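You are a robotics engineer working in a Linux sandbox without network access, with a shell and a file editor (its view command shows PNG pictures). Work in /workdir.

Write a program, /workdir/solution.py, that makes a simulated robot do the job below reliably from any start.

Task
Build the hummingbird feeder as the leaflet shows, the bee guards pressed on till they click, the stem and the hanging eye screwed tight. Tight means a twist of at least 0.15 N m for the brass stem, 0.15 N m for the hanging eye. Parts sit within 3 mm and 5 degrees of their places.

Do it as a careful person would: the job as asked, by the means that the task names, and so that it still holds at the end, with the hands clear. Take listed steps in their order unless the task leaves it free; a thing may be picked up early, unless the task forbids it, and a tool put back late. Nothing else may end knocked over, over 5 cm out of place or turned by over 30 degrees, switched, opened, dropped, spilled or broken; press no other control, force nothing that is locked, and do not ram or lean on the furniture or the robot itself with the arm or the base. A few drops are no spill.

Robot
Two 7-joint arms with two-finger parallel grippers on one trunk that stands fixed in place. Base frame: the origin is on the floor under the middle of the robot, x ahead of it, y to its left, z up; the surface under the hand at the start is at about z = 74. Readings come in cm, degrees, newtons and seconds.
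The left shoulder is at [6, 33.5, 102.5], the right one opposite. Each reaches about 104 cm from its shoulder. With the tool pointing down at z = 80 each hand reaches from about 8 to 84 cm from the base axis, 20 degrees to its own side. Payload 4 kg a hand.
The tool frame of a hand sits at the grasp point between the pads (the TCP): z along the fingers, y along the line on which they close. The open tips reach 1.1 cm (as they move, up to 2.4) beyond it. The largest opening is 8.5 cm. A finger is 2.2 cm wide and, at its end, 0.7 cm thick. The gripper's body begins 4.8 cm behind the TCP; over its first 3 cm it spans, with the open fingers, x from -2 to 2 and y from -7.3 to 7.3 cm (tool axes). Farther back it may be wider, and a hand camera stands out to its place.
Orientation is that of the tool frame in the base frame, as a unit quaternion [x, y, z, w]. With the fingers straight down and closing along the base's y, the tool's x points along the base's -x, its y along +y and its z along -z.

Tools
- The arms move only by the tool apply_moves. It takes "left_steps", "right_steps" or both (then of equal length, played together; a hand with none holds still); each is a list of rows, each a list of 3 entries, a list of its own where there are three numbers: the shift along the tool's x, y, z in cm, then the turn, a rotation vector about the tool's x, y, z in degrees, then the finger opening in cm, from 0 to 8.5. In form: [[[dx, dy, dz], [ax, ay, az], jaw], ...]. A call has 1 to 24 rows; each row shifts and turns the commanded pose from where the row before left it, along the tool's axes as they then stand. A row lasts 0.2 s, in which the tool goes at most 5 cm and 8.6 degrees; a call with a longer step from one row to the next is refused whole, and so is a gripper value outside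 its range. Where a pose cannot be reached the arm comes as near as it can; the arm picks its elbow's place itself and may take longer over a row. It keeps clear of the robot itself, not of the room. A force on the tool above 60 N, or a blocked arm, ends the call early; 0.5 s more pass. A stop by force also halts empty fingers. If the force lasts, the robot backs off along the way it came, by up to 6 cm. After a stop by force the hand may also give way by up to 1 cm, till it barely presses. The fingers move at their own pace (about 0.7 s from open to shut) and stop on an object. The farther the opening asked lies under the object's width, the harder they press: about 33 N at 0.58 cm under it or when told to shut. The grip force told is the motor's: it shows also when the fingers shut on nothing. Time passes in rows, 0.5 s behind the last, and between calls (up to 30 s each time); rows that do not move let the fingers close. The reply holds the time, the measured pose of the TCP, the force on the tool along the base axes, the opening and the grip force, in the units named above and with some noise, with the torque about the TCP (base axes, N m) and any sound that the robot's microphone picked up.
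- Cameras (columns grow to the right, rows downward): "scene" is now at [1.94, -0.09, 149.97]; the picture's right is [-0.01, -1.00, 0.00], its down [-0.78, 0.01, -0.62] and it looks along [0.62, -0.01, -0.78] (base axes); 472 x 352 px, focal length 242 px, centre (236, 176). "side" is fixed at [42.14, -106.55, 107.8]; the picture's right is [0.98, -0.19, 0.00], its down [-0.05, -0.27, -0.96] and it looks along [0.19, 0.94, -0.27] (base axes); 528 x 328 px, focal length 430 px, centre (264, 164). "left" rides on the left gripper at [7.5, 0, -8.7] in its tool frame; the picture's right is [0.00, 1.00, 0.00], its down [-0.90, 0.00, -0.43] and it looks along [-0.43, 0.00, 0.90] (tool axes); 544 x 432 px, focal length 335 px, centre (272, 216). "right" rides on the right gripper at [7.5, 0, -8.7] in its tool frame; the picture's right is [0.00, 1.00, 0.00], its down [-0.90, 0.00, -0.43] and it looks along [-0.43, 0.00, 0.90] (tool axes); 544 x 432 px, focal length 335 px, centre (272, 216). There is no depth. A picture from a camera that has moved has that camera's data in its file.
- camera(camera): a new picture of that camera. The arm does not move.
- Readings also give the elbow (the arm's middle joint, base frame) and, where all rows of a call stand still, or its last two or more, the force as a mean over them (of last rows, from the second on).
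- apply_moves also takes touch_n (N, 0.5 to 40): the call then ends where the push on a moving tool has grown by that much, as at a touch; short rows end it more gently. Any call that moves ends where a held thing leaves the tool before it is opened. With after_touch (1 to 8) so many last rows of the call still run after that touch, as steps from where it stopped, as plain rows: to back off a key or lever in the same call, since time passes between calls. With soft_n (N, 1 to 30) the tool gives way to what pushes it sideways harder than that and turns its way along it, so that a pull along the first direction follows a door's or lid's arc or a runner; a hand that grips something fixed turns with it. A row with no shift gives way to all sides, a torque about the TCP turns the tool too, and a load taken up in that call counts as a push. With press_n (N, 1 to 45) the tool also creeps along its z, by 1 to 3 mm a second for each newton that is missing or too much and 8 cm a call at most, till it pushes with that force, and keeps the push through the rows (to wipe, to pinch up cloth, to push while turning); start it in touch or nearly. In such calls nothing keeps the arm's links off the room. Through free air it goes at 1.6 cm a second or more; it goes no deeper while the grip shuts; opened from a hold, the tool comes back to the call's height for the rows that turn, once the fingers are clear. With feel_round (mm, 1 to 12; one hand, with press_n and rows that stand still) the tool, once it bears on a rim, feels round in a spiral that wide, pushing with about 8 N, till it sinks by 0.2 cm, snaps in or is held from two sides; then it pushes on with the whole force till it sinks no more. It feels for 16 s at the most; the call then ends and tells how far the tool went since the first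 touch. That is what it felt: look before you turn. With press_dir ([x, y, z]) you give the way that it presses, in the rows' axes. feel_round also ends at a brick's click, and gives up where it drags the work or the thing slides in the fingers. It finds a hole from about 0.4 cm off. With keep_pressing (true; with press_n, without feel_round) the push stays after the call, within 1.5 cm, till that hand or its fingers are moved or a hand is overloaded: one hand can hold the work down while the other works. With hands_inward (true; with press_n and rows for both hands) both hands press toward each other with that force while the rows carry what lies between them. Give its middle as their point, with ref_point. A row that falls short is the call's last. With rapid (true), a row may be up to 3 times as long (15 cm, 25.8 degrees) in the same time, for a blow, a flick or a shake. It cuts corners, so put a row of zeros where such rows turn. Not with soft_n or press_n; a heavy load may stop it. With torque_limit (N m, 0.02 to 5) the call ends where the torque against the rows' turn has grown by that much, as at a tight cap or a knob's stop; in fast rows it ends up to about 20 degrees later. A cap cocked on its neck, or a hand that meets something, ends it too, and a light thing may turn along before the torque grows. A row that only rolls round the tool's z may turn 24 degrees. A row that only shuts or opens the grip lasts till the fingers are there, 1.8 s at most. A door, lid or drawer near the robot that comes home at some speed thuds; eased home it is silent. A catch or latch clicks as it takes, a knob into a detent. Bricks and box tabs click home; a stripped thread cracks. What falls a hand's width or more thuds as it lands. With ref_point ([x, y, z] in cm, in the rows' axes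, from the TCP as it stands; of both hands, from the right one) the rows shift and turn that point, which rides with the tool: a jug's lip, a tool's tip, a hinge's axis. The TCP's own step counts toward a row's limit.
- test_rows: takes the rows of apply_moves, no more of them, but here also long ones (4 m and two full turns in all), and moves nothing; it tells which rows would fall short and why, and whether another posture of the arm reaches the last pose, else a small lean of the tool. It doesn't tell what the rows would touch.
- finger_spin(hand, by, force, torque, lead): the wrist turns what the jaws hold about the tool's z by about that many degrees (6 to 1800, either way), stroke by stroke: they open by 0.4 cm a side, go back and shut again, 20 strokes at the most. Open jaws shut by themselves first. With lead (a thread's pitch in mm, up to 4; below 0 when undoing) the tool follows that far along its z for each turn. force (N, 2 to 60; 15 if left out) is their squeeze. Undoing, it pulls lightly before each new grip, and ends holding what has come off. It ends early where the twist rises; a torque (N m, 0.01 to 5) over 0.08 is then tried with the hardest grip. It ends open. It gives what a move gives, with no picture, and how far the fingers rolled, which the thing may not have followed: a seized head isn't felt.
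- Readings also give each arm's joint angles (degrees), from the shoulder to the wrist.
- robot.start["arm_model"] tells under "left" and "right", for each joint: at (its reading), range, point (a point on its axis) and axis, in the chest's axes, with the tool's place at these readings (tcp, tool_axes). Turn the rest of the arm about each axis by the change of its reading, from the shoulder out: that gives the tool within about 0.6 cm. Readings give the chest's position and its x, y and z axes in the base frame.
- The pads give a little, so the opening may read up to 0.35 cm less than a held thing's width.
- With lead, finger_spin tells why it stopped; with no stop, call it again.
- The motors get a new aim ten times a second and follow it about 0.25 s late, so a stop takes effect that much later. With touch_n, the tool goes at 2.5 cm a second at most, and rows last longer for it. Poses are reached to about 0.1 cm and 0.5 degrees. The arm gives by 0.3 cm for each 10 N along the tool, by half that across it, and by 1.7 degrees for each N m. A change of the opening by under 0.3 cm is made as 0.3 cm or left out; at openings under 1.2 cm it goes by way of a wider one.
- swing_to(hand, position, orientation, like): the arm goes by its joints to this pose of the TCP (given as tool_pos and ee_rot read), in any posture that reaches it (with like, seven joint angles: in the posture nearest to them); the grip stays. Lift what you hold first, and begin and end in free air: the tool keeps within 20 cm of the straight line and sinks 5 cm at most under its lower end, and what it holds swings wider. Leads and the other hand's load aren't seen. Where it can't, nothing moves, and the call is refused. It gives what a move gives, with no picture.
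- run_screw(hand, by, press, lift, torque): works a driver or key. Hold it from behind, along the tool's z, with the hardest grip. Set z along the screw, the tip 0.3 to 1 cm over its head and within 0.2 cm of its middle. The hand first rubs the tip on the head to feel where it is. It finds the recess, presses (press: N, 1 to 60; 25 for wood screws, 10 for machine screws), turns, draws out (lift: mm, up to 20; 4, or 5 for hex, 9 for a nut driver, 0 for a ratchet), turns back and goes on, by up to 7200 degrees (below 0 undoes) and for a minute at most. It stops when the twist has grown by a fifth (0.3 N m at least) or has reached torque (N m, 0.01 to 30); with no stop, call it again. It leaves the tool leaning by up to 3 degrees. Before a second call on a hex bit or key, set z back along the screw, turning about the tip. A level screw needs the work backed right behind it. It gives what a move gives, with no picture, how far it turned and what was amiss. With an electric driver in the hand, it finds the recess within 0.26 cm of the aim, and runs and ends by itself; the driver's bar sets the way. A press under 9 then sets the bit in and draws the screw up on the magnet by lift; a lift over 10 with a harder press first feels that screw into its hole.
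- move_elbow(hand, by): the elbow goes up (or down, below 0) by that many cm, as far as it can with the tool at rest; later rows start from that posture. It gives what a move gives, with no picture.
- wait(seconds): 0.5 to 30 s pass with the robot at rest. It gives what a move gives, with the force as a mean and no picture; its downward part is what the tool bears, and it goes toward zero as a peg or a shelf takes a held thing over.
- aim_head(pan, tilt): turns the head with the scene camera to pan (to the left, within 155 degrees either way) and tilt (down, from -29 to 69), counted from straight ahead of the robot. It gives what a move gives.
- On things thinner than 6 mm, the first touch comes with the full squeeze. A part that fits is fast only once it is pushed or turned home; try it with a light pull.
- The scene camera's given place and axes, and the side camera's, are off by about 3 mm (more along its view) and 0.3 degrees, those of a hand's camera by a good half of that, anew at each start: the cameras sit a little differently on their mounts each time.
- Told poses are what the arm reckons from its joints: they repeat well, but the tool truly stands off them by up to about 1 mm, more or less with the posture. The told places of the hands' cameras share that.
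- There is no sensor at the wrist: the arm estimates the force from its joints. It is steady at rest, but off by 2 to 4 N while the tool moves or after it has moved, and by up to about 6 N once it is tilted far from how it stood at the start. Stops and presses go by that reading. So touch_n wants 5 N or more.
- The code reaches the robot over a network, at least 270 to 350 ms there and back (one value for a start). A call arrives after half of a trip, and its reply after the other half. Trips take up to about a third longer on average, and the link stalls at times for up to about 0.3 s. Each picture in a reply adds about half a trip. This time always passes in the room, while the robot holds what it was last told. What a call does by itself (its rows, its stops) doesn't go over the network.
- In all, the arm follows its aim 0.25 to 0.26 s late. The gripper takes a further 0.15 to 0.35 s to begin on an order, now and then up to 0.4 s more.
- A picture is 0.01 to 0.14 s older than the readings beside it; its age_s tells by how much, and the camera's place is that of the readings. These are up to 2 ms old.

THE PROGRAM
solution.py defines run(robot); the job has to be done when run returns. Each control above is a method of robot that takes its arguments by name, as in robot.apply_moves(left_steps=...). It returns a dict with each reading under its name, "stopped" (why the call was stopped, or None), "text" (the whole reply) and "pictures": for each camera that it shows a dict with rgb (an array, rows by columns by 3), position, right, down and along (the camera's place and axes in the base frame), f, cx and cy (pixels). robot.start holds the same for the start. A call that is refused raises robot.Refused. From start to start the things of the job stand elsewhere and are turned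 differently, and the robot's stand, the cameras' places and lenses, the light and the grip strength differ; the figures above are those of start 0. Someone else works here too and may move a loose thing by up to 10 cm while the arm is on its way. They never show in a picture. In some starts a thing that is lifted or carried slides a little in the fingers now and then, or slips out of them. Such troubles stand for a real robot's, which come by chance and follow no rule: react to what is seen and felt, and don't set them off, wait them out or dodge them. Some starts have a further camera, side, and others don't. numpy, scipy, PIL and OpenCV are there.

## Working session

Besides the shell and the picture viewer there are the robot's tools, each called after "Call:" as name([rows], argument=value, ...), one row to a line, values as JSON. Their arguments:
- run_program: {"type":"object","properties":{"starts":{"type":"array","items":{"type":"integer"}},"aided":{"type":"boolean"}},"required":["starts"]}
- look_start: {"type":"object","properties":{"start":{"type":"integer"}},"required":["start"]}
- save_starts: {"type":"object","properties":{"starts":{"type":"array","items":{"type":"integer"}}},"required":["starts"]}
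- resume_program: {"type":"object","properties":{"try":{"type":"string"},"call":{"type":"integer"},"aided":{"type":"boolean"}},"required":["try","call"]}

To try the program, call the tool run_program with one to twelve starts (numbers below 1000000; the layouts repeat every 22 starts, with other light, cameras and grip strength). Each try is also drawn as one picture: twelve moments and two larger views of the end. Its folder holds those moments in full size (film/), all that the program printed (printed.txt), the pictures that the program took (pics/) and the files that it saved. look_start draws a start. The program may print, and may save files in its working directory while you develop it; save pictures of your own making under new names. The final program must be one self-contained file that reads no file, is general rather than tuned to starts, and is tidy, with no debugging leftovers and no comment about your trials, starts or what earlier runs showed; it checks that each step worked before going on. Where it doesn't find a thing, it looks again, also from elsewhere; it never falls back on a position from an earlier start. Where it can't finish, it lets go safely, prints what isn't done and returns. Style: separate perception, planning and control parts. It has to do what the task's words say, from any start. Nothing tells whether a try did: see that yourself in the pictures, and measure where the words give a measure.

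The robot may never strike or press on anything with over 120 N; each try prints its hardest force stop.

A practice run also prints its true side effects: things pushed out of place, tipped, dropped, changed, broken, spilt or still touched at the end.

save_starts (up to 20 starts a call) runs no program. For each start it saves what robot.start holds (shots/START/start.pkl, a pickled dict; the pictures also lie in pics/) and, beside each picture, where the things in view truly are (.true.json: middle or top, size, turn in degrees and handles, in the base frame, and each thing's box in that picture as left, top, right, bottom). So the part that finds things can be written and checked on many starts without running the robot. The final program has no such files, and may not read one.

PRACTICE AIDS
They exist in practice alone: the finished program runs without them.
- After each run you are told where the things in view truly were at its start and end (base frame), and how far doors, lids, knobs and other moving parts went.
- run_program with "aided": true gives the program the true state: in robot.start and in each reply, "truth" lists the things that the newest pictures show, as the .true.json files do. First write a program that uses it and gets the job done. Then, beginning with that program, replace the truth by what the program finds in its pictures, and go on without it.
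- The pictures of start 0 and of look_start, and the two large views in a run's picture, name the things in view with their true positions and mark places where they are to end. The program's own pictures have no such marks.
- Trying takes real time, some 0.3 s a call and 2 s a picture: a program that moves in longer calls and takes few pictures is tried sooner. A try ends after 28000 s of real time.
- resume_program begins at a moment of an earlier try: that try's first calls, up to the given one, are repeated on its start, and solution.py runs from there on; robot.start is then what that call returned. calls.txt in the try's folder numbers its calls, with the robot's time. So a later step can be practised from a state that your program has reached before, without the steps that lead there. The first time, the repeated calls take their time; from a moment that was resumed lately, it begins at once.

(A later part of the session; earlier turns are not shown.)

Call:
run_program(starts=[110,111,112,113,114,115,116,117,118,119,120,121])

```text
start 110: the program ran to its end; ended at 1152 s after 431 calls; force stops 0; side effects: none; picture: runs/040_start110/film.png
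truly, at the start (base frame, cm): nectar dish middle [68.1, -3.5, 77.2], turned 57.0 degrees; perch ring middle [65.4, 23.5, 74.8], turned -76.0 degrees; feeder cover middle [63.2, -29.7, 75.4], turned -166.0 degrees; flower middle [47.5, 9.9, 74.6], turned 104.0 degrees; flower middle [86.9, -34.9, 74.6], turned 130.0 degrees; flower middle [63.2, -57.0, 74.6], turned 154.0 degrees; flower middle [44.2, -8.5, 74.6], turned 125.0 degrees; flower middle [48.7, -30.1, 74.6], turned -152.0 degrees; ant moat middle [34.6, 16.3, 75.4], turned 140.0 degrees; bee guard middle [73.7, -46.7, 74.8], turned 88.0 degrees; bee guard middle [46.8, -52.6, 74.8], turned 72.0 degrees; bee guard middle [68.8, -46.7, 74.8], turned 77.0 degrees; bee guard middle [65.1, -42.8, 74.8], turned -21.0 degrees; bee guard middle [46.0, -42.7, 74.8], turned 141.0 degrees; brass stem middle [42.9, 18.3, 75.0], turned -52.0 degrees; hanging eye middle [43.8, 37.4, 74.8], turned -132.0 degrees
truly, at the end (base frame, cm): nectar dish middle [57.4, 0.2, 77.2], turned -66.0 degrees; perch ring middle [57.4, 0.2, 76.3], turned 108.0 degrees; feeder cover middle [57.4, 0.3, 78.3], turned 75.0 degrees; flower middle [62.3, -1.0, 78.4], turned -92.0 degrees; flower middle [52.6, -1.6, 78.4], turned 93.0 degrees; flower middle [57.7, -4.8, 78.4], turned 19.0 degrees; flower middle [54.2, 4.2, 78.4], turned -62.0 degrees; flower middle [60.1, 4.5, 78.4], turned -29.0 degrees; ant moat middle [57.5, 0.2, 86.4], turned 8.0 degrees; bee guard middle [57.7, -4.8, 79.8], turned -15.0 degrees; bee guard middle [62.3, -1.0, 79.8], turned -71.0 degrees; bee guard middle [52.7, -1.5, 79.8], turned -57.0 degrees; bee guard middle [54.2, 4.2, 79.8], turned -138.0 degrees; bee guard middle [60.2, 4.6, 79.8], turned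 7.0 degrees; brass stem middle [57.4, 0.2, 84.1], turned 84.0 degrees; hanging eye middle [57.4, 0.2, 90.4], turned -32.0 degrees
139 The brass stem took a twist of -0.16 N m.
145 The brass stem took a twist of 0.10 N m.
151 The brass stem took a twist of 0.20 N m.
216 Trouble: the fingers missed the flower.
423 The hanging eye took a twist of 0.45 N m.
426 The feeder is built.
431 calls, 1151 s robot, 1756 s real

start 111: the program ran to its end; ended at 1056 s after 418 calls; force stops 0; side effects: none; picture: runs/040_start111/film.png
truly, at the start (base frame, cm): nectar dish middle [63.4, 6.6, 77.2], turned -77.0 degrees; perch ring middle [70.0, 30.0, 74.8], turned -97.0 degrees; feeder cover middle [69.0, -18.0, 75.4], turned -90.0 degrees; flower middle [57.3, -23.4, 74.6], turned 139.0 degrees; flower middle [39.6, 3.3, 74.6], turned 135.0 degrees; flower middle [49.3, -42.2, 74.6], turned -46.0 degrees; flower middle [39.9, -18.0, 74.6], turned -134.0 degrees; flower middle [69.9, -6.3, 74.6], turned -13.0 degrees; ant moat middle [50.5, 47.0, 75.4], turned 167.0 degrees; bee guard middle [80.1, -31.1, 74.8], turned 164.0 degrees; bee guard middle [50.1, -19.4, 74.8], turned 135.0 degrees; bee guard middle [77.3, -1.7, 74.8], turned -175.0 degrees; bee guard middle [68.4, -32.9, 74.8], turned 33.0 degrees; bee guard middle [55.6, -33.8, 74.8], turned -96.0 degrees; brass stem middle [47.5, 22.9, 75.0], turned -9.0 degrees; hanging eye middle [75.8, 50.3, 74.8], turned 155.0 degrees
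truly, at the end (base frame, cm): nectar dish middle [52.9, -3.7, 77.2], turned -73.0 degrees; perch ring middle [52.9, -3.7, 76.3], turned -122.0 degrees; feeder cover middle [53.0, -3.8, 78.3], turned -42.0 degrees; flower middle [49.6, -7.6, 78.4], turned 159.0 degrees; flower middle [48.3, -1.7, 78.4], turned 124.0 degrees; flower middle [53.4, 1.3, 78.4], turned 45.0 degrees; flower middle [55.6, -8.1, 78.4], turned -136.0 degrees; flower middle [57.9, -2.6, 78.4], turned 45.0 degrees; ant moat middle [52.9, -3.8, 86.4], turned 135.0 degrees; bee guard middle [48.3, -1.7, 79.8], turned 54.0 degrees; bee guard middle [49.6, -7.6, 79.8], turned 164.0 degrees; bee guard middle [53.4, 1.3, 79.8], turned 142.0 degrees; bee guard middle [57.9, -2.7, 79.8], turned 125.0 degrees; bee guard middle [55.5, -8.2, 79.8], turned -124.0 degrees; brass stem middle [52.9, -3.7, 84.1], turned -112.0 degrees; hanging eye middle [52.9, -3.7, 90.4], turned 134.0 degrees
141 The brass stem took a twist of 0.27 N m.
147 The brass stem took a twist of 0.20 N m.
186 Trouble: the fingers missed the flower.
409 The hanging eye took a twist of 0.33 N m.
412 The feeder is built.
418 calls, 1056 s robot, 1371 s real

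start 112: the program ran to its end; ended at 1161 s after 451 calls; force stops 0; side effects: none; picture: runs/040_start112/film.png
truly, at the start (base frame, cm): nectar dish middle [62.1, -1.2, 77.2], turned -87.0 degrees; perch ring middle [65.0, 25.0, 74.8], turned -90.0 degrees; feeder cover middle [61.1, -24.1, 75.4], turned -166.0 degrees; flower middle [47.6, 0.8, 74.6], turned 64.0 degrees; flower middle [60.5, -41.4, 74.6], turned 158.0 degrees; flower middle [44.4, -32.0, 74.6], turned -174.0 degrees; flower middle [45.4, -22.0, 74.6], turned -61.0 degrees; flower middle [41.8, -7.0, 74.6], turned -79.0 degrees; ant moat middle [46.3, 19.4, 75.4], turned 127.0 degrees; bee guard middle [37.8, -25.8, 74.8], turned 114.0 degrees; bee guard middle [82.6, -39.7, 74.8], turned 16.0 degrees; bee guard middle [82.6, -30.3, 74.8], turned -149.0 degrees; bee guard middle [42.3, -38.8, 74.8], turned 130.0 degrees; bee guard middle [80.1, -9.6, 74.8], turned -102.0 degrees; brass stem middle [55.1, 10.7, 75.0], turned -124.0 degrees; hanging eye middle [60.9, 41.0, 74.8], turned 64.0 degrees
truly, at the end (base frame, cm): nectar dish middle [54.6, -2.1, 77.2], turned 124.0 degrees; perch ring middle [54.6, -2.1, 76.3], turned 96.0 degrees; feeder cover middle [54.6, -2.1, 78.3], turned 61.0 degrees; flower middle [59.0, -4.5, 78.4], turned -23.0 degrees; flower middle [53.6, -7.1, 78.4], turned 62.0 degrees; flower middle [49.5, -2.8, 78.4], turned 55.0 degrees; flower middle [52.3, 2.5, 78.4], turned 94.0 degrees; flower middle [58.2, 1.4, 78.4], turned 148.0 degrees; ant moat middle [54.5, -2.1, 86.4], turned -29.0 degrees; bee guard middle [58.3, 1.4, 79.8], turned -109.0 degrees; bee guard middle [59.0, -4.5, 79.8], turned -30.0 degrees; bee guard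 middle [53.6, -7.1, 79.8], turned -2.0 degrees; bee guard middle [49.5, -2.7, 79.8], turned -10.0 degrees; bee guard middle [52.4, 2.5, 79.8], turned 138.0 degrees; brass stem middle [54.6, -2.1, 84.1], turned 135.0 degrees; hanging eye middle [54.6, -2.1, 90.4], turned 131.0 degrees
59 Trouble: the fingers missed the perch ring.
163 The brass stem took a twist of 0.12 N m.
169 The brass stem took a twist of 0.07 N m.
175 The brass stem took a twist of 0.11 N m.
181 The brass stem took a twist of 0.37 N m.
436 The hanging eye took a twist of 0.25 N m.
443 The hanging eye took a twist of 0.61 N m.
446 The feeder is built.
451 calls, 1161 s robot, 1766 s real

start 113: the program ran to its end; ended at 1070 s after 411 calls; force stops 0; side effects: none; picture: runs/040_start113/film.png
truly, at the start (base frame, cm): nectar dish middle [63.0, 7.0, 77.2], turned -93.0 degrees; perch ring middle [63.2, 33.2, 74.8], turned -84.0 degrees; feeder cover middle [82.0, -36.3, 75.4], turned -154.0 degrees; flower middle [42.0, 10.5, 74.6], turned -67.0 degrees; flower middle [75.1, 5.1, 74.6], turned 69.0 degrees; flower middle [60.0, -28.3, 74.6], turned -123.0 degrees; flower middle [65.2, -39.6, 74.6], turned 74.0 degrees; flower middle [59.1, -14.6, 74.6], turned -8.0 degrees; ant moat middle [84.1, 35.6, 75.4], turned 82.0 degrees; bee guard middle [76.1, -12.3, 74.8], turned -16.0 degrees; bee guard middle [67.8, -23.7, 74.8], turned 16.0 degrees; bee guard middle [57.6, -9.3, 74.8], turned -161.0 degrees; bee guard middle [72.4, -18.7, 74.8], turned 109.0 degrees; bee guard middle [44.8, -19.8, 74.8], turned -161.0 degrees; brass stem middle [45.0, 38.8, 75.0], turned 121.0 degrees; hanging eye middle [40.5, 22.6, 74.8], turned -17.0 degrees
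truly, at the end (base frame, cm): nectar dish middle [46.2, -4.3, 77.2], turned -41.0 degrees; perch ring middle [46.3, -4.3, 76.3], turned 51.0 degrees; feeder cover middle [46.2, -4.3, 78.3], turned -3.0 degrees; flower middle [46.0, -9.4, 78.4], turned 142.0 degrees; flower middle [51.0, -6.1, 78.4], turned -91.0 degrees; flower middle [43.4, -0.1, 78.4], turned 67.0 degrees; flower middle [49.4, -0.4, 78.4], turned -114.0 degrees; flower middle [41.3, -5.6, 78.4], turned -147.0 degrees; ant moat middle [46.2, -4.3, 86.4], turned -137.0 degrees; bee guard middle [49.4, -0.4, 79.8], turned -141.0 degrees; bee guard middle [46.0, -9.4, 79.8], turned -113.0 degrees; bee guard middle [41.3, -5.7, 79.8], turned 7.0 degrees; bee guard middle [51.0, -6.1, 79.8], turned -57.0 degrees; bee guard middle [43.4, -0.1, 79.8], turned 107.0 degrees; brass stem middle [46.2, -4.3, 84.1], turned -92.0 degrees; hanging eye middle [46.2, -4.3, 90.4], turned -65.0 degrees
144 The brass stem took a twist of 0.31 N m.
150 The brass stem took a twist of 0.00 N m.
403 The hanging eye took a twist of 0.63 N m.
406 The feeder is built.
411 calls, 1070 s robot, 1463 s real

start 114: the program ran to its end; ended at 1247 s after 484 calls; force stops 0; side effects: none; picture: runs/040_start114/film.png
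truly, at the start (base frame, cm): nectar dish middle [47.2, 10.0, 77.2], turned -126.0 degrees; perch ring middle [69.2, 37.6, 74.8], turned -108.0 degrees; feeder cover middle [61.2, -17.7, 75.4], turned -83.0 degrees; flower middle [74.6, 9.4, 74.6], turned -27.0 degrees; flower middle [51.3, -37.7, 74.6], turned -12.0 degrees; flower middle [60.6, -32.1, 74.6], turned -138.0 degrees; flower middle [75.0, -34.5, 74.6], turned 27.0 degrees; flower middle [46.9, -18.8, 74.6], turned -126.0 degrees; ant moat middle [49.4, 40.6, 75.4], turned 114.0 degrees; bee guard middle [51.6, -4.0, 74.8], turned -8.0 degrees; bee guard middle [83.4, -18.2, 74.8], turned 60.0 degrees; bee guard middle [40.1, -17.5, 74.8], turned 112.0 degrees; bee guard middle [85.1, -25.9, 74.8], turned -16.0 degrees; bee guard middle [66.9, -32.2, 74.8], turned -103.0 degrees; brass stem middle [39.5, 34.7, 75.0], turned 103.0 degrees; hanging eye middle [49.6, 28.9, 74.8], turned -90.0 degrees
truly, at the end (base frame, cm): nectar dish middle [54.3, 5.3, 77.2], turned 45.0 degrees; perch ring middle [54.3, 5.3, 76.3], turned 156.0 degrees; feeder cover middle [54.3, 5.2, 78.3], turned 98.0 degrees; flower middle [55.1, 10.2, 78.4], turned 178.0 degrees; flower middle [56.5, 0.7, 78.4], turned 171.0 degrees; flower middle [59.3, 6.0, 78.4], turned 90.0 degrees; flower middle [50.6, 1.6, 78.4], turned -100.0 degrees; flower middle [49.7, 7.6, 78.4], turned 66.0 degrees; ant moat middle [54.2, 5.3, 86.4], turned -97.0 degrees; bee guard middle [59.3, 6.0, 79.8], turned 163.0 degrees; bee guard middle [56.5, 0.7, 79.8], turned -131.0 degrees; bee guard middle [55.1, 10.3, 79.8], turned -55.0 degrees; bee guard middle [50.6, 1.7, 79.8], turned -41.0 degrees; bee guard middle [49.8, 7.6, 79.8], turned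 106.0 degrees; brass stem middle [54.3, 5.3, 84.1], turned -30.0 degrees; hanging eye middle [54.3, 5.3, 90.4], turned -110.0 degrees
57 Trouble: the fingers missed the perch ring.
85 Trouble: the cover slipped out of the fingers.
193 The brass stem took a twist of 0.02 N m.
199 The brass stem took a twist of 0.13 N m.
205 The brass stem took a twist of 0.37 N m.
468 The hanging eye took a twist of 0.08 N m.
474 The hanging eye took a twist of 0.30 N m.
477 The feeder is built.
484 calls, 1246 s robot, 1676 s real

start 115: the program ran to its end; ended at 1143 s after 430 calls; force stops 0; side effects: none; picture: runs/040_start115/film.png
truly, at the start (base frame, cm): nectar dish middle [65.9, 19.1, 77.2], turned -89.0 degrees; perch ring middle [54.1, 44.9, 74.8], turned -91.0 degrees; feeder cover middle [69.5, -0.9, 75.4], turned -73.0 degrees; flower middle [55.9, -9.4, 74.6], turned 149.0 degrees; flower middle [52.2, 25.4, 74.6], turned 176.0 degrees; flower middle [43.3, 1.8, 74.6], turned -1.0 degrees; flower middle [48.3, 8.3, 74.6], turned -67.0 degrees; flower middle [60.0, -14.9, 74.6], turned -11.0 degrees; ant moat middle [73.5, 46.9, 75.4], turned 178.0 degrees; bee guard middle [44.1, -15.3, 74.8], turned 14.0 degrees; bee guard middle [56.6, -31.4, 74.8], turned 146.0 degrees; bee guard middle [65.7, -25.7, 74.8], turned 120.0 degrees; bee guard middle [84.1, -12.7, 74.8], turned 153.0 degrees; bee guard middle [38.6, -2.8, 74.8], turned 155.0 degrees; brass stem middle [64.0, 61.9, 75.0], turned 140.0 degrees; hanging eye middle [70.1, 33.9, 74.8], turned -10.0 degrees
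truly, at the end (base frame, cm): nectar dish middle [53.6, 5.3, 77.2], turned -67.0 degrees; perch ring middle [53.6, 5.2, 76.3], turned 3.0 degrees; feeder cover middle [53.6, 5.2, 78.3], turned -34.0 degrees; flower middle [48.7, 6.6, 78.4], turned -42.0 degrees; flower middle [56.8, 1.2, 78.4], turned 46.0 degrees; flower middle [53.4, 10.3, 78.4], turned -178.0 degrees; flower middle [50.8, 1.0, 78.4], turned 127.0 degrees; flower middle [58.3, 7.0, 78.4], turned -137.0 degrees; ant moat middle [53.5, 5.3, 86.4], turned -30.0 degrees; bee guard middle [48.7, 6.6, 79.8], turned -150.0 degrees; bee guard middle [56.8, 1.2, 79.8], turned 21.0 degrees; bee guard middle [58.4, 7.0, 79.8], turned 2.0 degrees; bee guard middle [50.8, 1.0, 79.8], turned 126.0 degrees; bee guard middle [53.4, 10.3, 79.8], turned 33.0 degrees; brass stem middle [53.6, 5.3, 84.1], turned -120.0 degrees; hanging eye middle [53.6, 5.3, 90.4], turned 137.0 degrees
35 Trouble: the fingers missed the flower.
160 The brass stem took a twist of 0.40 N m.
166 The brass stem took a twist of -0.01 N m.
422 The hanging eye took a twist of 0.34 N m.
425 The feeder is built.
430 calls, 1142 s robot, 1782 s real

start 116: the program ran to its end; ended at 1093 s after 424 calls; force stops 0; side effects: none; picture: runs/040_start116/film.png
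truly, at the start (base frame, cm): nectar dish middle [45.9, 5.1, 77.2], turned -82.0 degrees; perch ring middle [68.6, 20.5, 74.8], turned -83.0 degrees; feeder cover middle [73.3, -13.8, 75.4], turned 174.0 degrees; flower middle [46.6, -41.0, 74.6], turned 72.0 degrees; flower middle [51.6, -9.7, 74.6], turned -137.0 degrees; flower middle [63.3, -28.7, 74.6], turned -101.0 degrees; flower middle [51.5, -32.2, 74.6], turned -70.0 degrees; flower middle [55.5, -18.4, 74.6], turned 93.0 degrees; ant moat middle [82.9, 39.9, 75.4], turned 98.0 degrees; bee guard middle [67.6, -28.1, 74.8], turned -173.0 degrees; bee guard middle [82.7, -31.0, 74.8], turned 156.0 degrees; bee guard middle [59.5, -2.5, 74.8], turned 38.0 degrees; bee guard middle [49.6, -19.6, 74.8], turned 179.0 degrees; bee guard middle [43.2, -25.2, 74.8], turned 108.0 degrees; brass stem middle [49.1, 24.1, 75.0], turned -104.0 degrees; hanging eye middle [63.2, 54.5, 74.8], turned -129.0 degrees
truly, at the end (base frame, cm): nectar dish middle [45.6, 6.5, 77.2], turned -45.0 degrees; perch ring middle [45.6, 6.5, 76.3], turned -115.0 degrees; feeder cover middle [45.5, 6.6, 78.3], turned -109.0 degrees; flower middle [48.5, 2.4, 78.4], turned -29.0 degrees; flower middle [40.7, 8.2, 78.4], turned 39.0 degrees; flower middle [42.5, 2.5, 78.4], turned -165.0 degrees; flower middle [50.4, 8.1, 78.4], turned -155.0 degrees; flower middle [45.6, 11.6, 78.4], turned -48.0 degrees; ant moat middle [45.5, 6.5, 86.4], turned -146.0 degrees; bee guard middle [50.4, 8.1, 79.8], turned 67.0 degrees; bee guard middle [48.5, 2.4, 79.8], turned -13.0 degrees; bee guard middle [42.5, 2.5, 79.8], turned -114.0 degrees; bee guard middle [45.6, 11.7, 79.8], turned 36.0 degrees; bee guard middle [40.7, 8.2, 79.8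], turned -67.0 degrees; brass stem middle [45.6, 6.5, 84.1], turned -136.0 degrees; hanging eye middle [45.6, 6.5, 90.4], turned -116.0 degrees
142 The brass stem took a twist of 0.44 N m.
148 The brass stem took a twist of 0.28 N m.
408 The hanging eye took a twist of 0.04 N m.
414 The hanging eye took a twist of 0.30 N m.
417 The feeder is built.
424 calls, 1092 s robot, 1539 s real

start 117: the program ran to its end; ended at 1276 s after 484 calls; force stops 0; side effects: none; picture: runs/040_start117/film.png
truly, at the start (base frame, cm): nectar dish middle [59.6, 10.9, 77.2], turned -89.0 degrees; perch ring middle [62.2, 35.7, 74.8], turned -74.0 degrees; feeder cover middle [70.5, -10.8, 75.4], turned -98.0 degrees; flower middle [82.1, -33.3, 74.6], turned -34.0 degrees; flower middle [72.6, 6.9, 74.6], turned 70.0 degrees; flower middle [42.6, 4.0, 74.6], turned 39.0 degrees; flower middle [37.3, -30.1, 74.6], turned 3.0 degrees; flower middle [46.9, -23.8, 74.6], turned 19.0 degrees; ant moat middle [82.7, 54.0, 75.4], turned -56.0 degrees; bee guard middle [54.9, -5.0, 74.8], turned 32.0 degrees; bee guard middle [63.1, -30.8, 74.8], turned 92.0 degrees; bee guard middle [61.9, -40.4, 74.8], turned -5.0 degrees; bee guard middle [70.6, -32.0, 74.8], turned 17.0 degrees; bee guard middle [77.5, -26.7, 74.8], turned -73.0 degrees; brass stem middle [87.0, 26.8, 75.0], turned -75.0 degrees; hanging eye middle [60.3, 53.9, 74.8], turned -94.0 degrees
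truly, at the end (base frame, cm): nectar dish middle [45.3, 9.3, 77.2], turned -62.0 degrees; perch ring middle [45.4, 9.3, 76.3], turned 3.0 degrees; feeder cover middle [45.4, 9.3, 78.3], turned -11.0 degrees; flower middle [49.8, 6.9, 78.4], turned 169.0 degrees; flower middle [43.2, 14.0, 78.4], turned -67.0 degrees; flower middle [44.4, 4.3, 78.4], turned -115.0 degrees; flower middle [40.3, 8.7, 78.4], turned -163.0 degrees; flower middle [49.1, 12.8, 78.4], turned -108.0 degrees; ant moat middle [45.4, 9.3, 86.4], turned 77.0 degrees; bee guard middle [43.2, 14.0, 79.8], turned -125.0 degrees; bee guard middle [40.3, 8.7, 79.8], turned -1.0 degrees; bee guard middle [44.4, 4.3, 79.8], turned -177.0 degrees; bee guard middle [49.8, 6.9, 79.8], turned -39.0 degrees; bee guard middle [49.1, 12.8, 79.8], turned 174.0 degrees; brass stem middle [45.3, 9.3, 84.1], turned -172.0 degrees; hanging eye middle [45.3, 9.3, 90.4], turned -116.0 degrees
163 The brass stem took a twist of 0.13 N m.
169 The brass stem took a twist of 0.38 N m.
309 Trouble: the bee guard has slid in the fingers.
468 The hanging eye took a twist of 0.05 N m.
474 The hanging eye took a twist of 0.58 N m.
477 The feeder is built.
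484 calls, 1276 s robot, 1872 s real

start 118: the program ran to its end; ended at 1131 s after 430 calls; force stops 0; side effects: none; picture: runs/040_start118/film.png
truly, at the start (base frame, cm): nectar dish middle [49.5, -0.9, 77.2], turned 102.0 degrees; perch ring middle [74.3, 5.5, 74.8], turned -163.0 degrees; feeder cover middle [74.0, -33.0, 75.4], turned -90.0 degrees; flower middle [54.5, -23.8, 74.6], turned -47.0 degrees; flower middle [86.5, -38.0, 74.6], turned -61.0 degrees; flower middle [89.2, -54.8, 74.6], turned 72.0 degrees; flower middle [71.9, -47.8, 74.6], turned -9.0 degrees; flower middle [48.1, -35.3, 74.6], turned -136.0 degrees; ant moat middle [46.0, 24.9, 75.4], turned 134.0 degrees; bee guard middle [66.6, -18.0, 74.8], turned 100.0 degrees; bee guard middle [75.4, -18.4, 74.8], turned -6.0 degrees; bee guard middle [56.3, -42.8, 74.8], turned -135.0 degrees; bee guard middle [56.7, -18.1, 74.8], turned 12.0 degrees; bee guard middle [59.6, -25.0, 74.8], turned -33.0 degrees; brass stem middle [95.6, 32.3, 75.0], turned -11.0 degrees; hanging eye middle [65.3, 36.2, 74.8], turned -108.0 degrees
truly, at the end (base frame, cm): nectar dish middle [50.3, 1.0, 77.2], turned -71.0 degrees; perch ring middle [50.3, 1.0, 76.3], turned -61.0 degrees; feeder cover middle [50.4, 1.0, 78.3], turned 144.0 degrees; flower middle [47.3, 5.1, 78.4], turned 171.0 degrees; flower middle [50.4, -4.1, 78.4], turned 72.0 degrees; flower middle [55.3, -0.5, 78.4], turned 12.0 degrees; flower middle [45.5, -0.6, 78.4], turned -79.0 degrees; flower middle [53.3, 5.1, 78.4], turned 144.0 degrees; ant moat middle [50.3, 1.0, 86.4], turned -30.0 degrees; bee guard middle [45.5, -0.6, 79.8], turned -23.0 degrees; bee guard middle [50.4, -4.1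, 79.8], turned -104.0 degrees; bee guard middle [55.2, -0.5, 79.8], turned 72.0 degrees; bee guard middle [47.4, 5.1, 79.8], turned -125.0 degrees; bee guard middle [53.4, 5.2, 79.8], turned -133.0 degrees; brass stem middle [50.3, 1.0, 84.1], turned 26.0 degrees; hanging eye middle [50.3, 1.0, 90.4], turned -41.0 degrees
140 The brass stem took a twist of -0.14 N m.
146 The brass stem took a twist of 0.49 N m.
421 The hanging eye took a twist of 0.30 N m.
424 The feeder is built.
430 calls, 1131 s robot, 1617 s real

start 119: the program ran to its end; ended at 1107 s after 434 calls; force stops 0; side effects: none; picture: runs/040_start119/film.png
truly, at the start (base frame, cm): nectar dish middle [73.2, 8.1, 77.2], turned 102.0 degrees; perch ring middle [57.7, 33.7, 74.8], turned -28.0 degrees; feeder cover middle [76.1, -13.4, 75.4], turned -84.0 degrees; flower middle [48.3, -9.8, 74.6], turned 28.0 degrees; flower middle [57.9, 4.6, 74.6], turned -11.0 degrees; flower middle [64.5, -27.5, 74.6], turned -78.0 degrees; flower middle [51.8, -23.9, 74.6], turned -152.0 degrees; flower middle [53.9, -42.9, 74.6], turned 63.0 degrees; ant moat middle [84.2, 46.4, 75.4], turned -71.0 degrees; bee guard middle [54.1, -14.0, 74.8], turned 12.0 degrees; bee guard middle [67.8, -35.5, 74.8], turned 97.0 degrees; bee guard middle [79.0, -42.8, 74.8], turned -122.0 degrees; bee guard middle [70.0, -25.4, 74.8], turned 4.0 degrees; bee guard middle [46.3, -29.8, 74.8], turned -138.0 degrees; brass stem middle [51.0, 10.2, 75.0], turned 82.0 degrees; hanging eye middle [88.5, 34.0, 74.8], turned -41.0 degrees
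truly, at the end (base frame, cm): nectar dish middle [45.7, -7.3, 77.2], turned -75.0 degrees; perch ring middle [45.7, -7.2, 76.3], turned -136.0 degrees; feeder cover middle [45.7, -7.3, 78.3], turned 170.0 degrees; flower middle [41.2, -5.0, 78.4], turned -133.0 degrees; flower middle [42.2, -10.9, 78.4], turned -156.0 degrees; flower middle [48.0, -11.9, 78.4], turned 88.0 degrees; flower middle [46.6, -2.3, 78.4], turned 139.0 degrees; flower middle [50.8, -6.6, 78.4], turned -44.0 degrees; ant moat middle [45.8, -7.3, 86.4], turned 64.0 degrees; bee guard middle [41.2, -5.0, 79.8], turned -134.0 degrees; bee guard middle [50.8, -6.6, 79.8], turned -23.0 degrees; bee guard middle [48.0, -11.9, 79.8], turned 90.0 degrees; bee guard middle [42.1, -10.9, 79.8], turned -108.0 degrees; bee guard middle [46.6, -2.3, 79.8], turned 134.0 degrees; brass stem middle [45.7, -7.3, 84.1], turned 51.0 degrees; hanging eye middle [45.7, -7.3, 90.4], turned -54.0 degrees
111 Trouble: the brass stem slipped out of the fingers.
173 The brass stem took a twist of -0.01 N m.
179 The brass stem took a twist of 0.21 N m.
426 The hanging eye took a twist of 0.46 N m.
429 The feeder is built.
434 calls, 1106 s robot, 1507 s real

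start 120: the program ran to its end; ended at 1258 s after 486 calls; force stops 0; side effects: none; picture: runs/040_start120/film.png
truly, at the start (base frame, cm): nectar dish middle [44.4, -8.4, 77.2], turned 5.0 degrees; perch ring middle [56.0, 40.8, 74.8], turned 5.0 degrees; feeder cover middle [69.0, -13.0, 75.4], turned -90.0 degrees; flower middle [86.5, -21.3, 74.6], turned 129.0 degrees; flower middle [45.7, -29.7, 74.6], turned 125.0 degrees; flower middle [43.8, 18.0, 74.6], turned -150.0 degrees; flower middle [62.4, -26.3, 74.6], turned 150.0 degrees; flower middle [37.8, -28.8, 74.6], turned 171.0 degrees; ant moat middle [56.2, 58.9, 75.4], turned 47.0 degrees; bee guard middle [56.3, -24.5, 74.8], turned 70.0 degrees; bee guard middle [91.6, -25.2, 74.8], turned -163.0 degrees; bee guard middle [50.3, -22.6, 74.8], turned 49.0 degrees; bee guard middle [62.7, 0.7, 74.8], turned -160.0 degrees; bee guard middle [78.4, 2.4, 74.8], turned 11.0 degrees; brass stem middle [59.7, 12.7, 75.0], turned -58.0 degrees; hanging eye middle [72.0, 19.1, 74.8], turned -7.0 degrees
truly, at the end (base frame, cm): nectar dish middle [44.0, 1.5, 77.2], turned -8.0 degrees; perch ring middle [44.1, 1.5, 76.3], turned 75.0 degrees; feeder cover middle [44.0, 1.5, 78.3], turned -73.0 degrees; flower middle [43.9, -3.6, 78.4], turned -49.0 degrees; flower middle [41.1, 5.6, 78.4], turned 9.0 degrees; flower middle [48.8, -0.2, 78.4], turned 72.0 degrees; flower middle [39.2, 0.0, 78.4], turned 61.0 degrees; flower middle [47.1, 5.5, 78.4], turned -17.0 degrees; ant moat middle [44.1, 1.5, 86.4], turned 143.0 degrees; bee guard middle [47.1, 5.5, 79.8], turned -46.0 degrees; bee guard middle [48.8, -0.2, 79.8], turned 102.0 degrees; bee guard middle [41.1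, 5.7, 79.8], turned -138.0 degrees; bee guard middle [39.1, 0.0, 79.8], turned 75.0 degrees; bee guard middle [43.9, -3.6, 79.8], turned 149.0 degrees; brass stem middle [44.0, 1.5, 84.1], turned 114.0 degrees; hanging eye middle [44.0, 1.5, 90.4], turned -161.0 degrees
35 Trouble: the nectar dish slipped out of the fingers.
164 The brass stem took a twist of -0.07 N m.
170 The brass stem took a twist of 0.42 N m.
397 Trouble: the hanging eye doesn't go on.
466 The hanging eye took a twist of -0.02 N m.
471 The hanging eye took a twist of 0.20 N m.
478 The hanging eye took a twist of 0.31 N m.
481 The feeder is built.
486 calls, 1258 s robot, 1953 s real

start 121: the program ran to its end; ended at 1564 s after 585 calls; force stops 0; side effects: none; picture: runs/040_start121/film.png
truly, at the start (base frame, cm): nectar dish middle [52.4, -10.2, 77.2], turned -25.0 degrees; perch ring middle [48.5, 17.9, 74.8], turned -87.0 degrees; feeder cover middle [71.1, -36.9, 75.4], turned 65.0 degrees; flower middle [49.7, -47.0, 74.6], turned 86.0 degrees; flower middle [73.9, -15.3, 74.6], turned 22.0 degrees; flower middle [73.3, -61.3, 74.6], turned 26.0 degrees; flower middle [65.9, -54.7, 74.6], turned 102.0 degrees; flower middle [50.3, -28.2, 74.6], turned 83.0 degrees; ant moat middle [86.2, 27.1, 75.4], turned -60.0 degrees; bee guard middle [56.4, -50.8, 74.8], turned 90.0 degrees; bee guard middle [41.9, -45.5, 74.8], turned -67.0 degrees; bee guard middle [68.9, -22.6, 74.8], turned 18.0 degrees; bee guard middle [51.0, -35.6, 74.8], turned 149.0 degrees; bee guard middle [47.3, -42.2, 74.8], turned -142.0 degrees; brass stem middle [70.0, 32.2, 75.0], turned 57.0 degrees; hanging eye middle [80.7, 9.7, 74.8], turned 90.0 degrees
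truly, at the end (base frame, cm): nectar dish middle [48.3, 0.5, 77.2], turned 155.0 degrees; perch ring middle [48.1, 0.6, 76.3], turned -138.0 degrees; feeder cover middle [48.3, 0.4, 78.3], turned -67.0 degrees; flower middle [43.7, -1.6, 78.4], turned 139.0 degrees; flower middle [53.2, -0.7, 78.4], turned 93.0 degrees; flower middle [45.0, 4.3, 78.4], turned -50.0 degrees; flower middle [50.9, 4.8, 78.4], turned -120.0 degrees; flower middle [48.7, -4.6, 78.4], turned 92.0 degrees; ant moat middle [86.2, 27.1, 75.4], turned -60.0 degrees; bee guard middle [56.4, -50.8, 74.8], turned 90.0 degrees; bee guard middle [41.9, -45.5, 74.8], turned -67.0 degrees; bee guard middle [53.3, -0.7, 79.8], turned 46.0 degrees; bee guard middle [48.8, -4.6, 79.8], turned -157.0 degrees; bee guard middle [47.9, -1.6, 78.6], turned 91.0 degrees; brass stem middle [48.3, 0.5, 84.1], turned -1.0 degrees; hanging eye middle [80.7, 9.7, 74.8], turned 90.0 degrees
155 The brass stem took a twist of 0.09 N m.
161 The brass stem took a twist of -0.19 N m.
167 The brass stem took a twist of 0.39 N m.
226 Trouble: the flower slipped out of the fingers.
258 Trouble: the flower slipped out of the fingers.
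341 Trouble: the bee guard isn't seen on its place.
354 Trouble: the bee guard can't be got at.
378 Trouble: the bee guard can't be got at.
400 Trouble: the bee guard can't be got at.
422 Trouble: the bee guard can't be got at.
445 Trouble: the bee guard can't be got at.
468 Trouble: the bee guard can't be got at.
491 Trouble: the bee guard can't be got at.
514 Trouble: the bee guard can't be got at.
537 Trouble: the bee guard can't be got at.
560 Trouble: the bee guard can't be got at.
582 Trouble: the bee guard can't be got at.
582 Not done: bee guard 3 pressed on, bee guard 4 pressed on, bee guard 5 pressed on, the ant moat put on, the hanging eye screwed tight.
585 calls, 1564 s robot, 1646 s real
```

```bash
cd /workdir; wc -l src/*.py; ls runs/040_start121 runs/040_start121/film; cat runs/040_start121/printed.txt | head -60
```

```text
   192 src/a_base.py
   816 src/b_perception.py
   556 src/c_planning.py
   754 src/d_control.py
    72 src/e_dev.py
    26 src/f_drop.py
    34 src/g_tumble.py
  2450 total
runs/040_start121:
calls.txt
film
film.png
log.txt
pics
printed.txt
shots.pkl
solution.py

runs/040_start121/film:
00_0s.png
01_56s.png
02_98s.png
03_161s.png
04_234s.png
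05_380s.png
06_528s.png
07_771s.png
08_902s.png
09_1117s.png
10_1306s.png
11_1564s.png
155 The brass stem took a twist of 0.09 N m.
161 The brass stem took a twist of -0.19 N m.
167 The brass stem took a twist of 0.39 N m.
226 Trouble: the flower slipped out of the fingers.
258 Trouble: the flower slipped out of the fingers.
341 Trouble: the bee guard isn't seen on its place.
354 Trouble: the bee guard can't be got at.
378 Trouble: the bee guard can't be got at.
400 Trouble: the bee guard can't be got at.
422 Trouble: the bee guard can't be got at.
445 Trouble: the bee guard can't be got at.
468 Trouble: the bee guard can't be got at.
491 Trouble: the bee guard can't be got at.
514 Trouble: the bee guard can't be got at.
537 Trouble: the bee guard can't be got at.
560 Trouble: the bee guard can't be got at.
582 Trouble: the bee guard can't be got at.
582 Not done: bee guard 3 pressed on, bee guard 4 pressed on, bee guard 5 pressed on, the ant moat put on, the hanging eye screwed tight.
585 calls, 1564 s robot, 1646 s real
```

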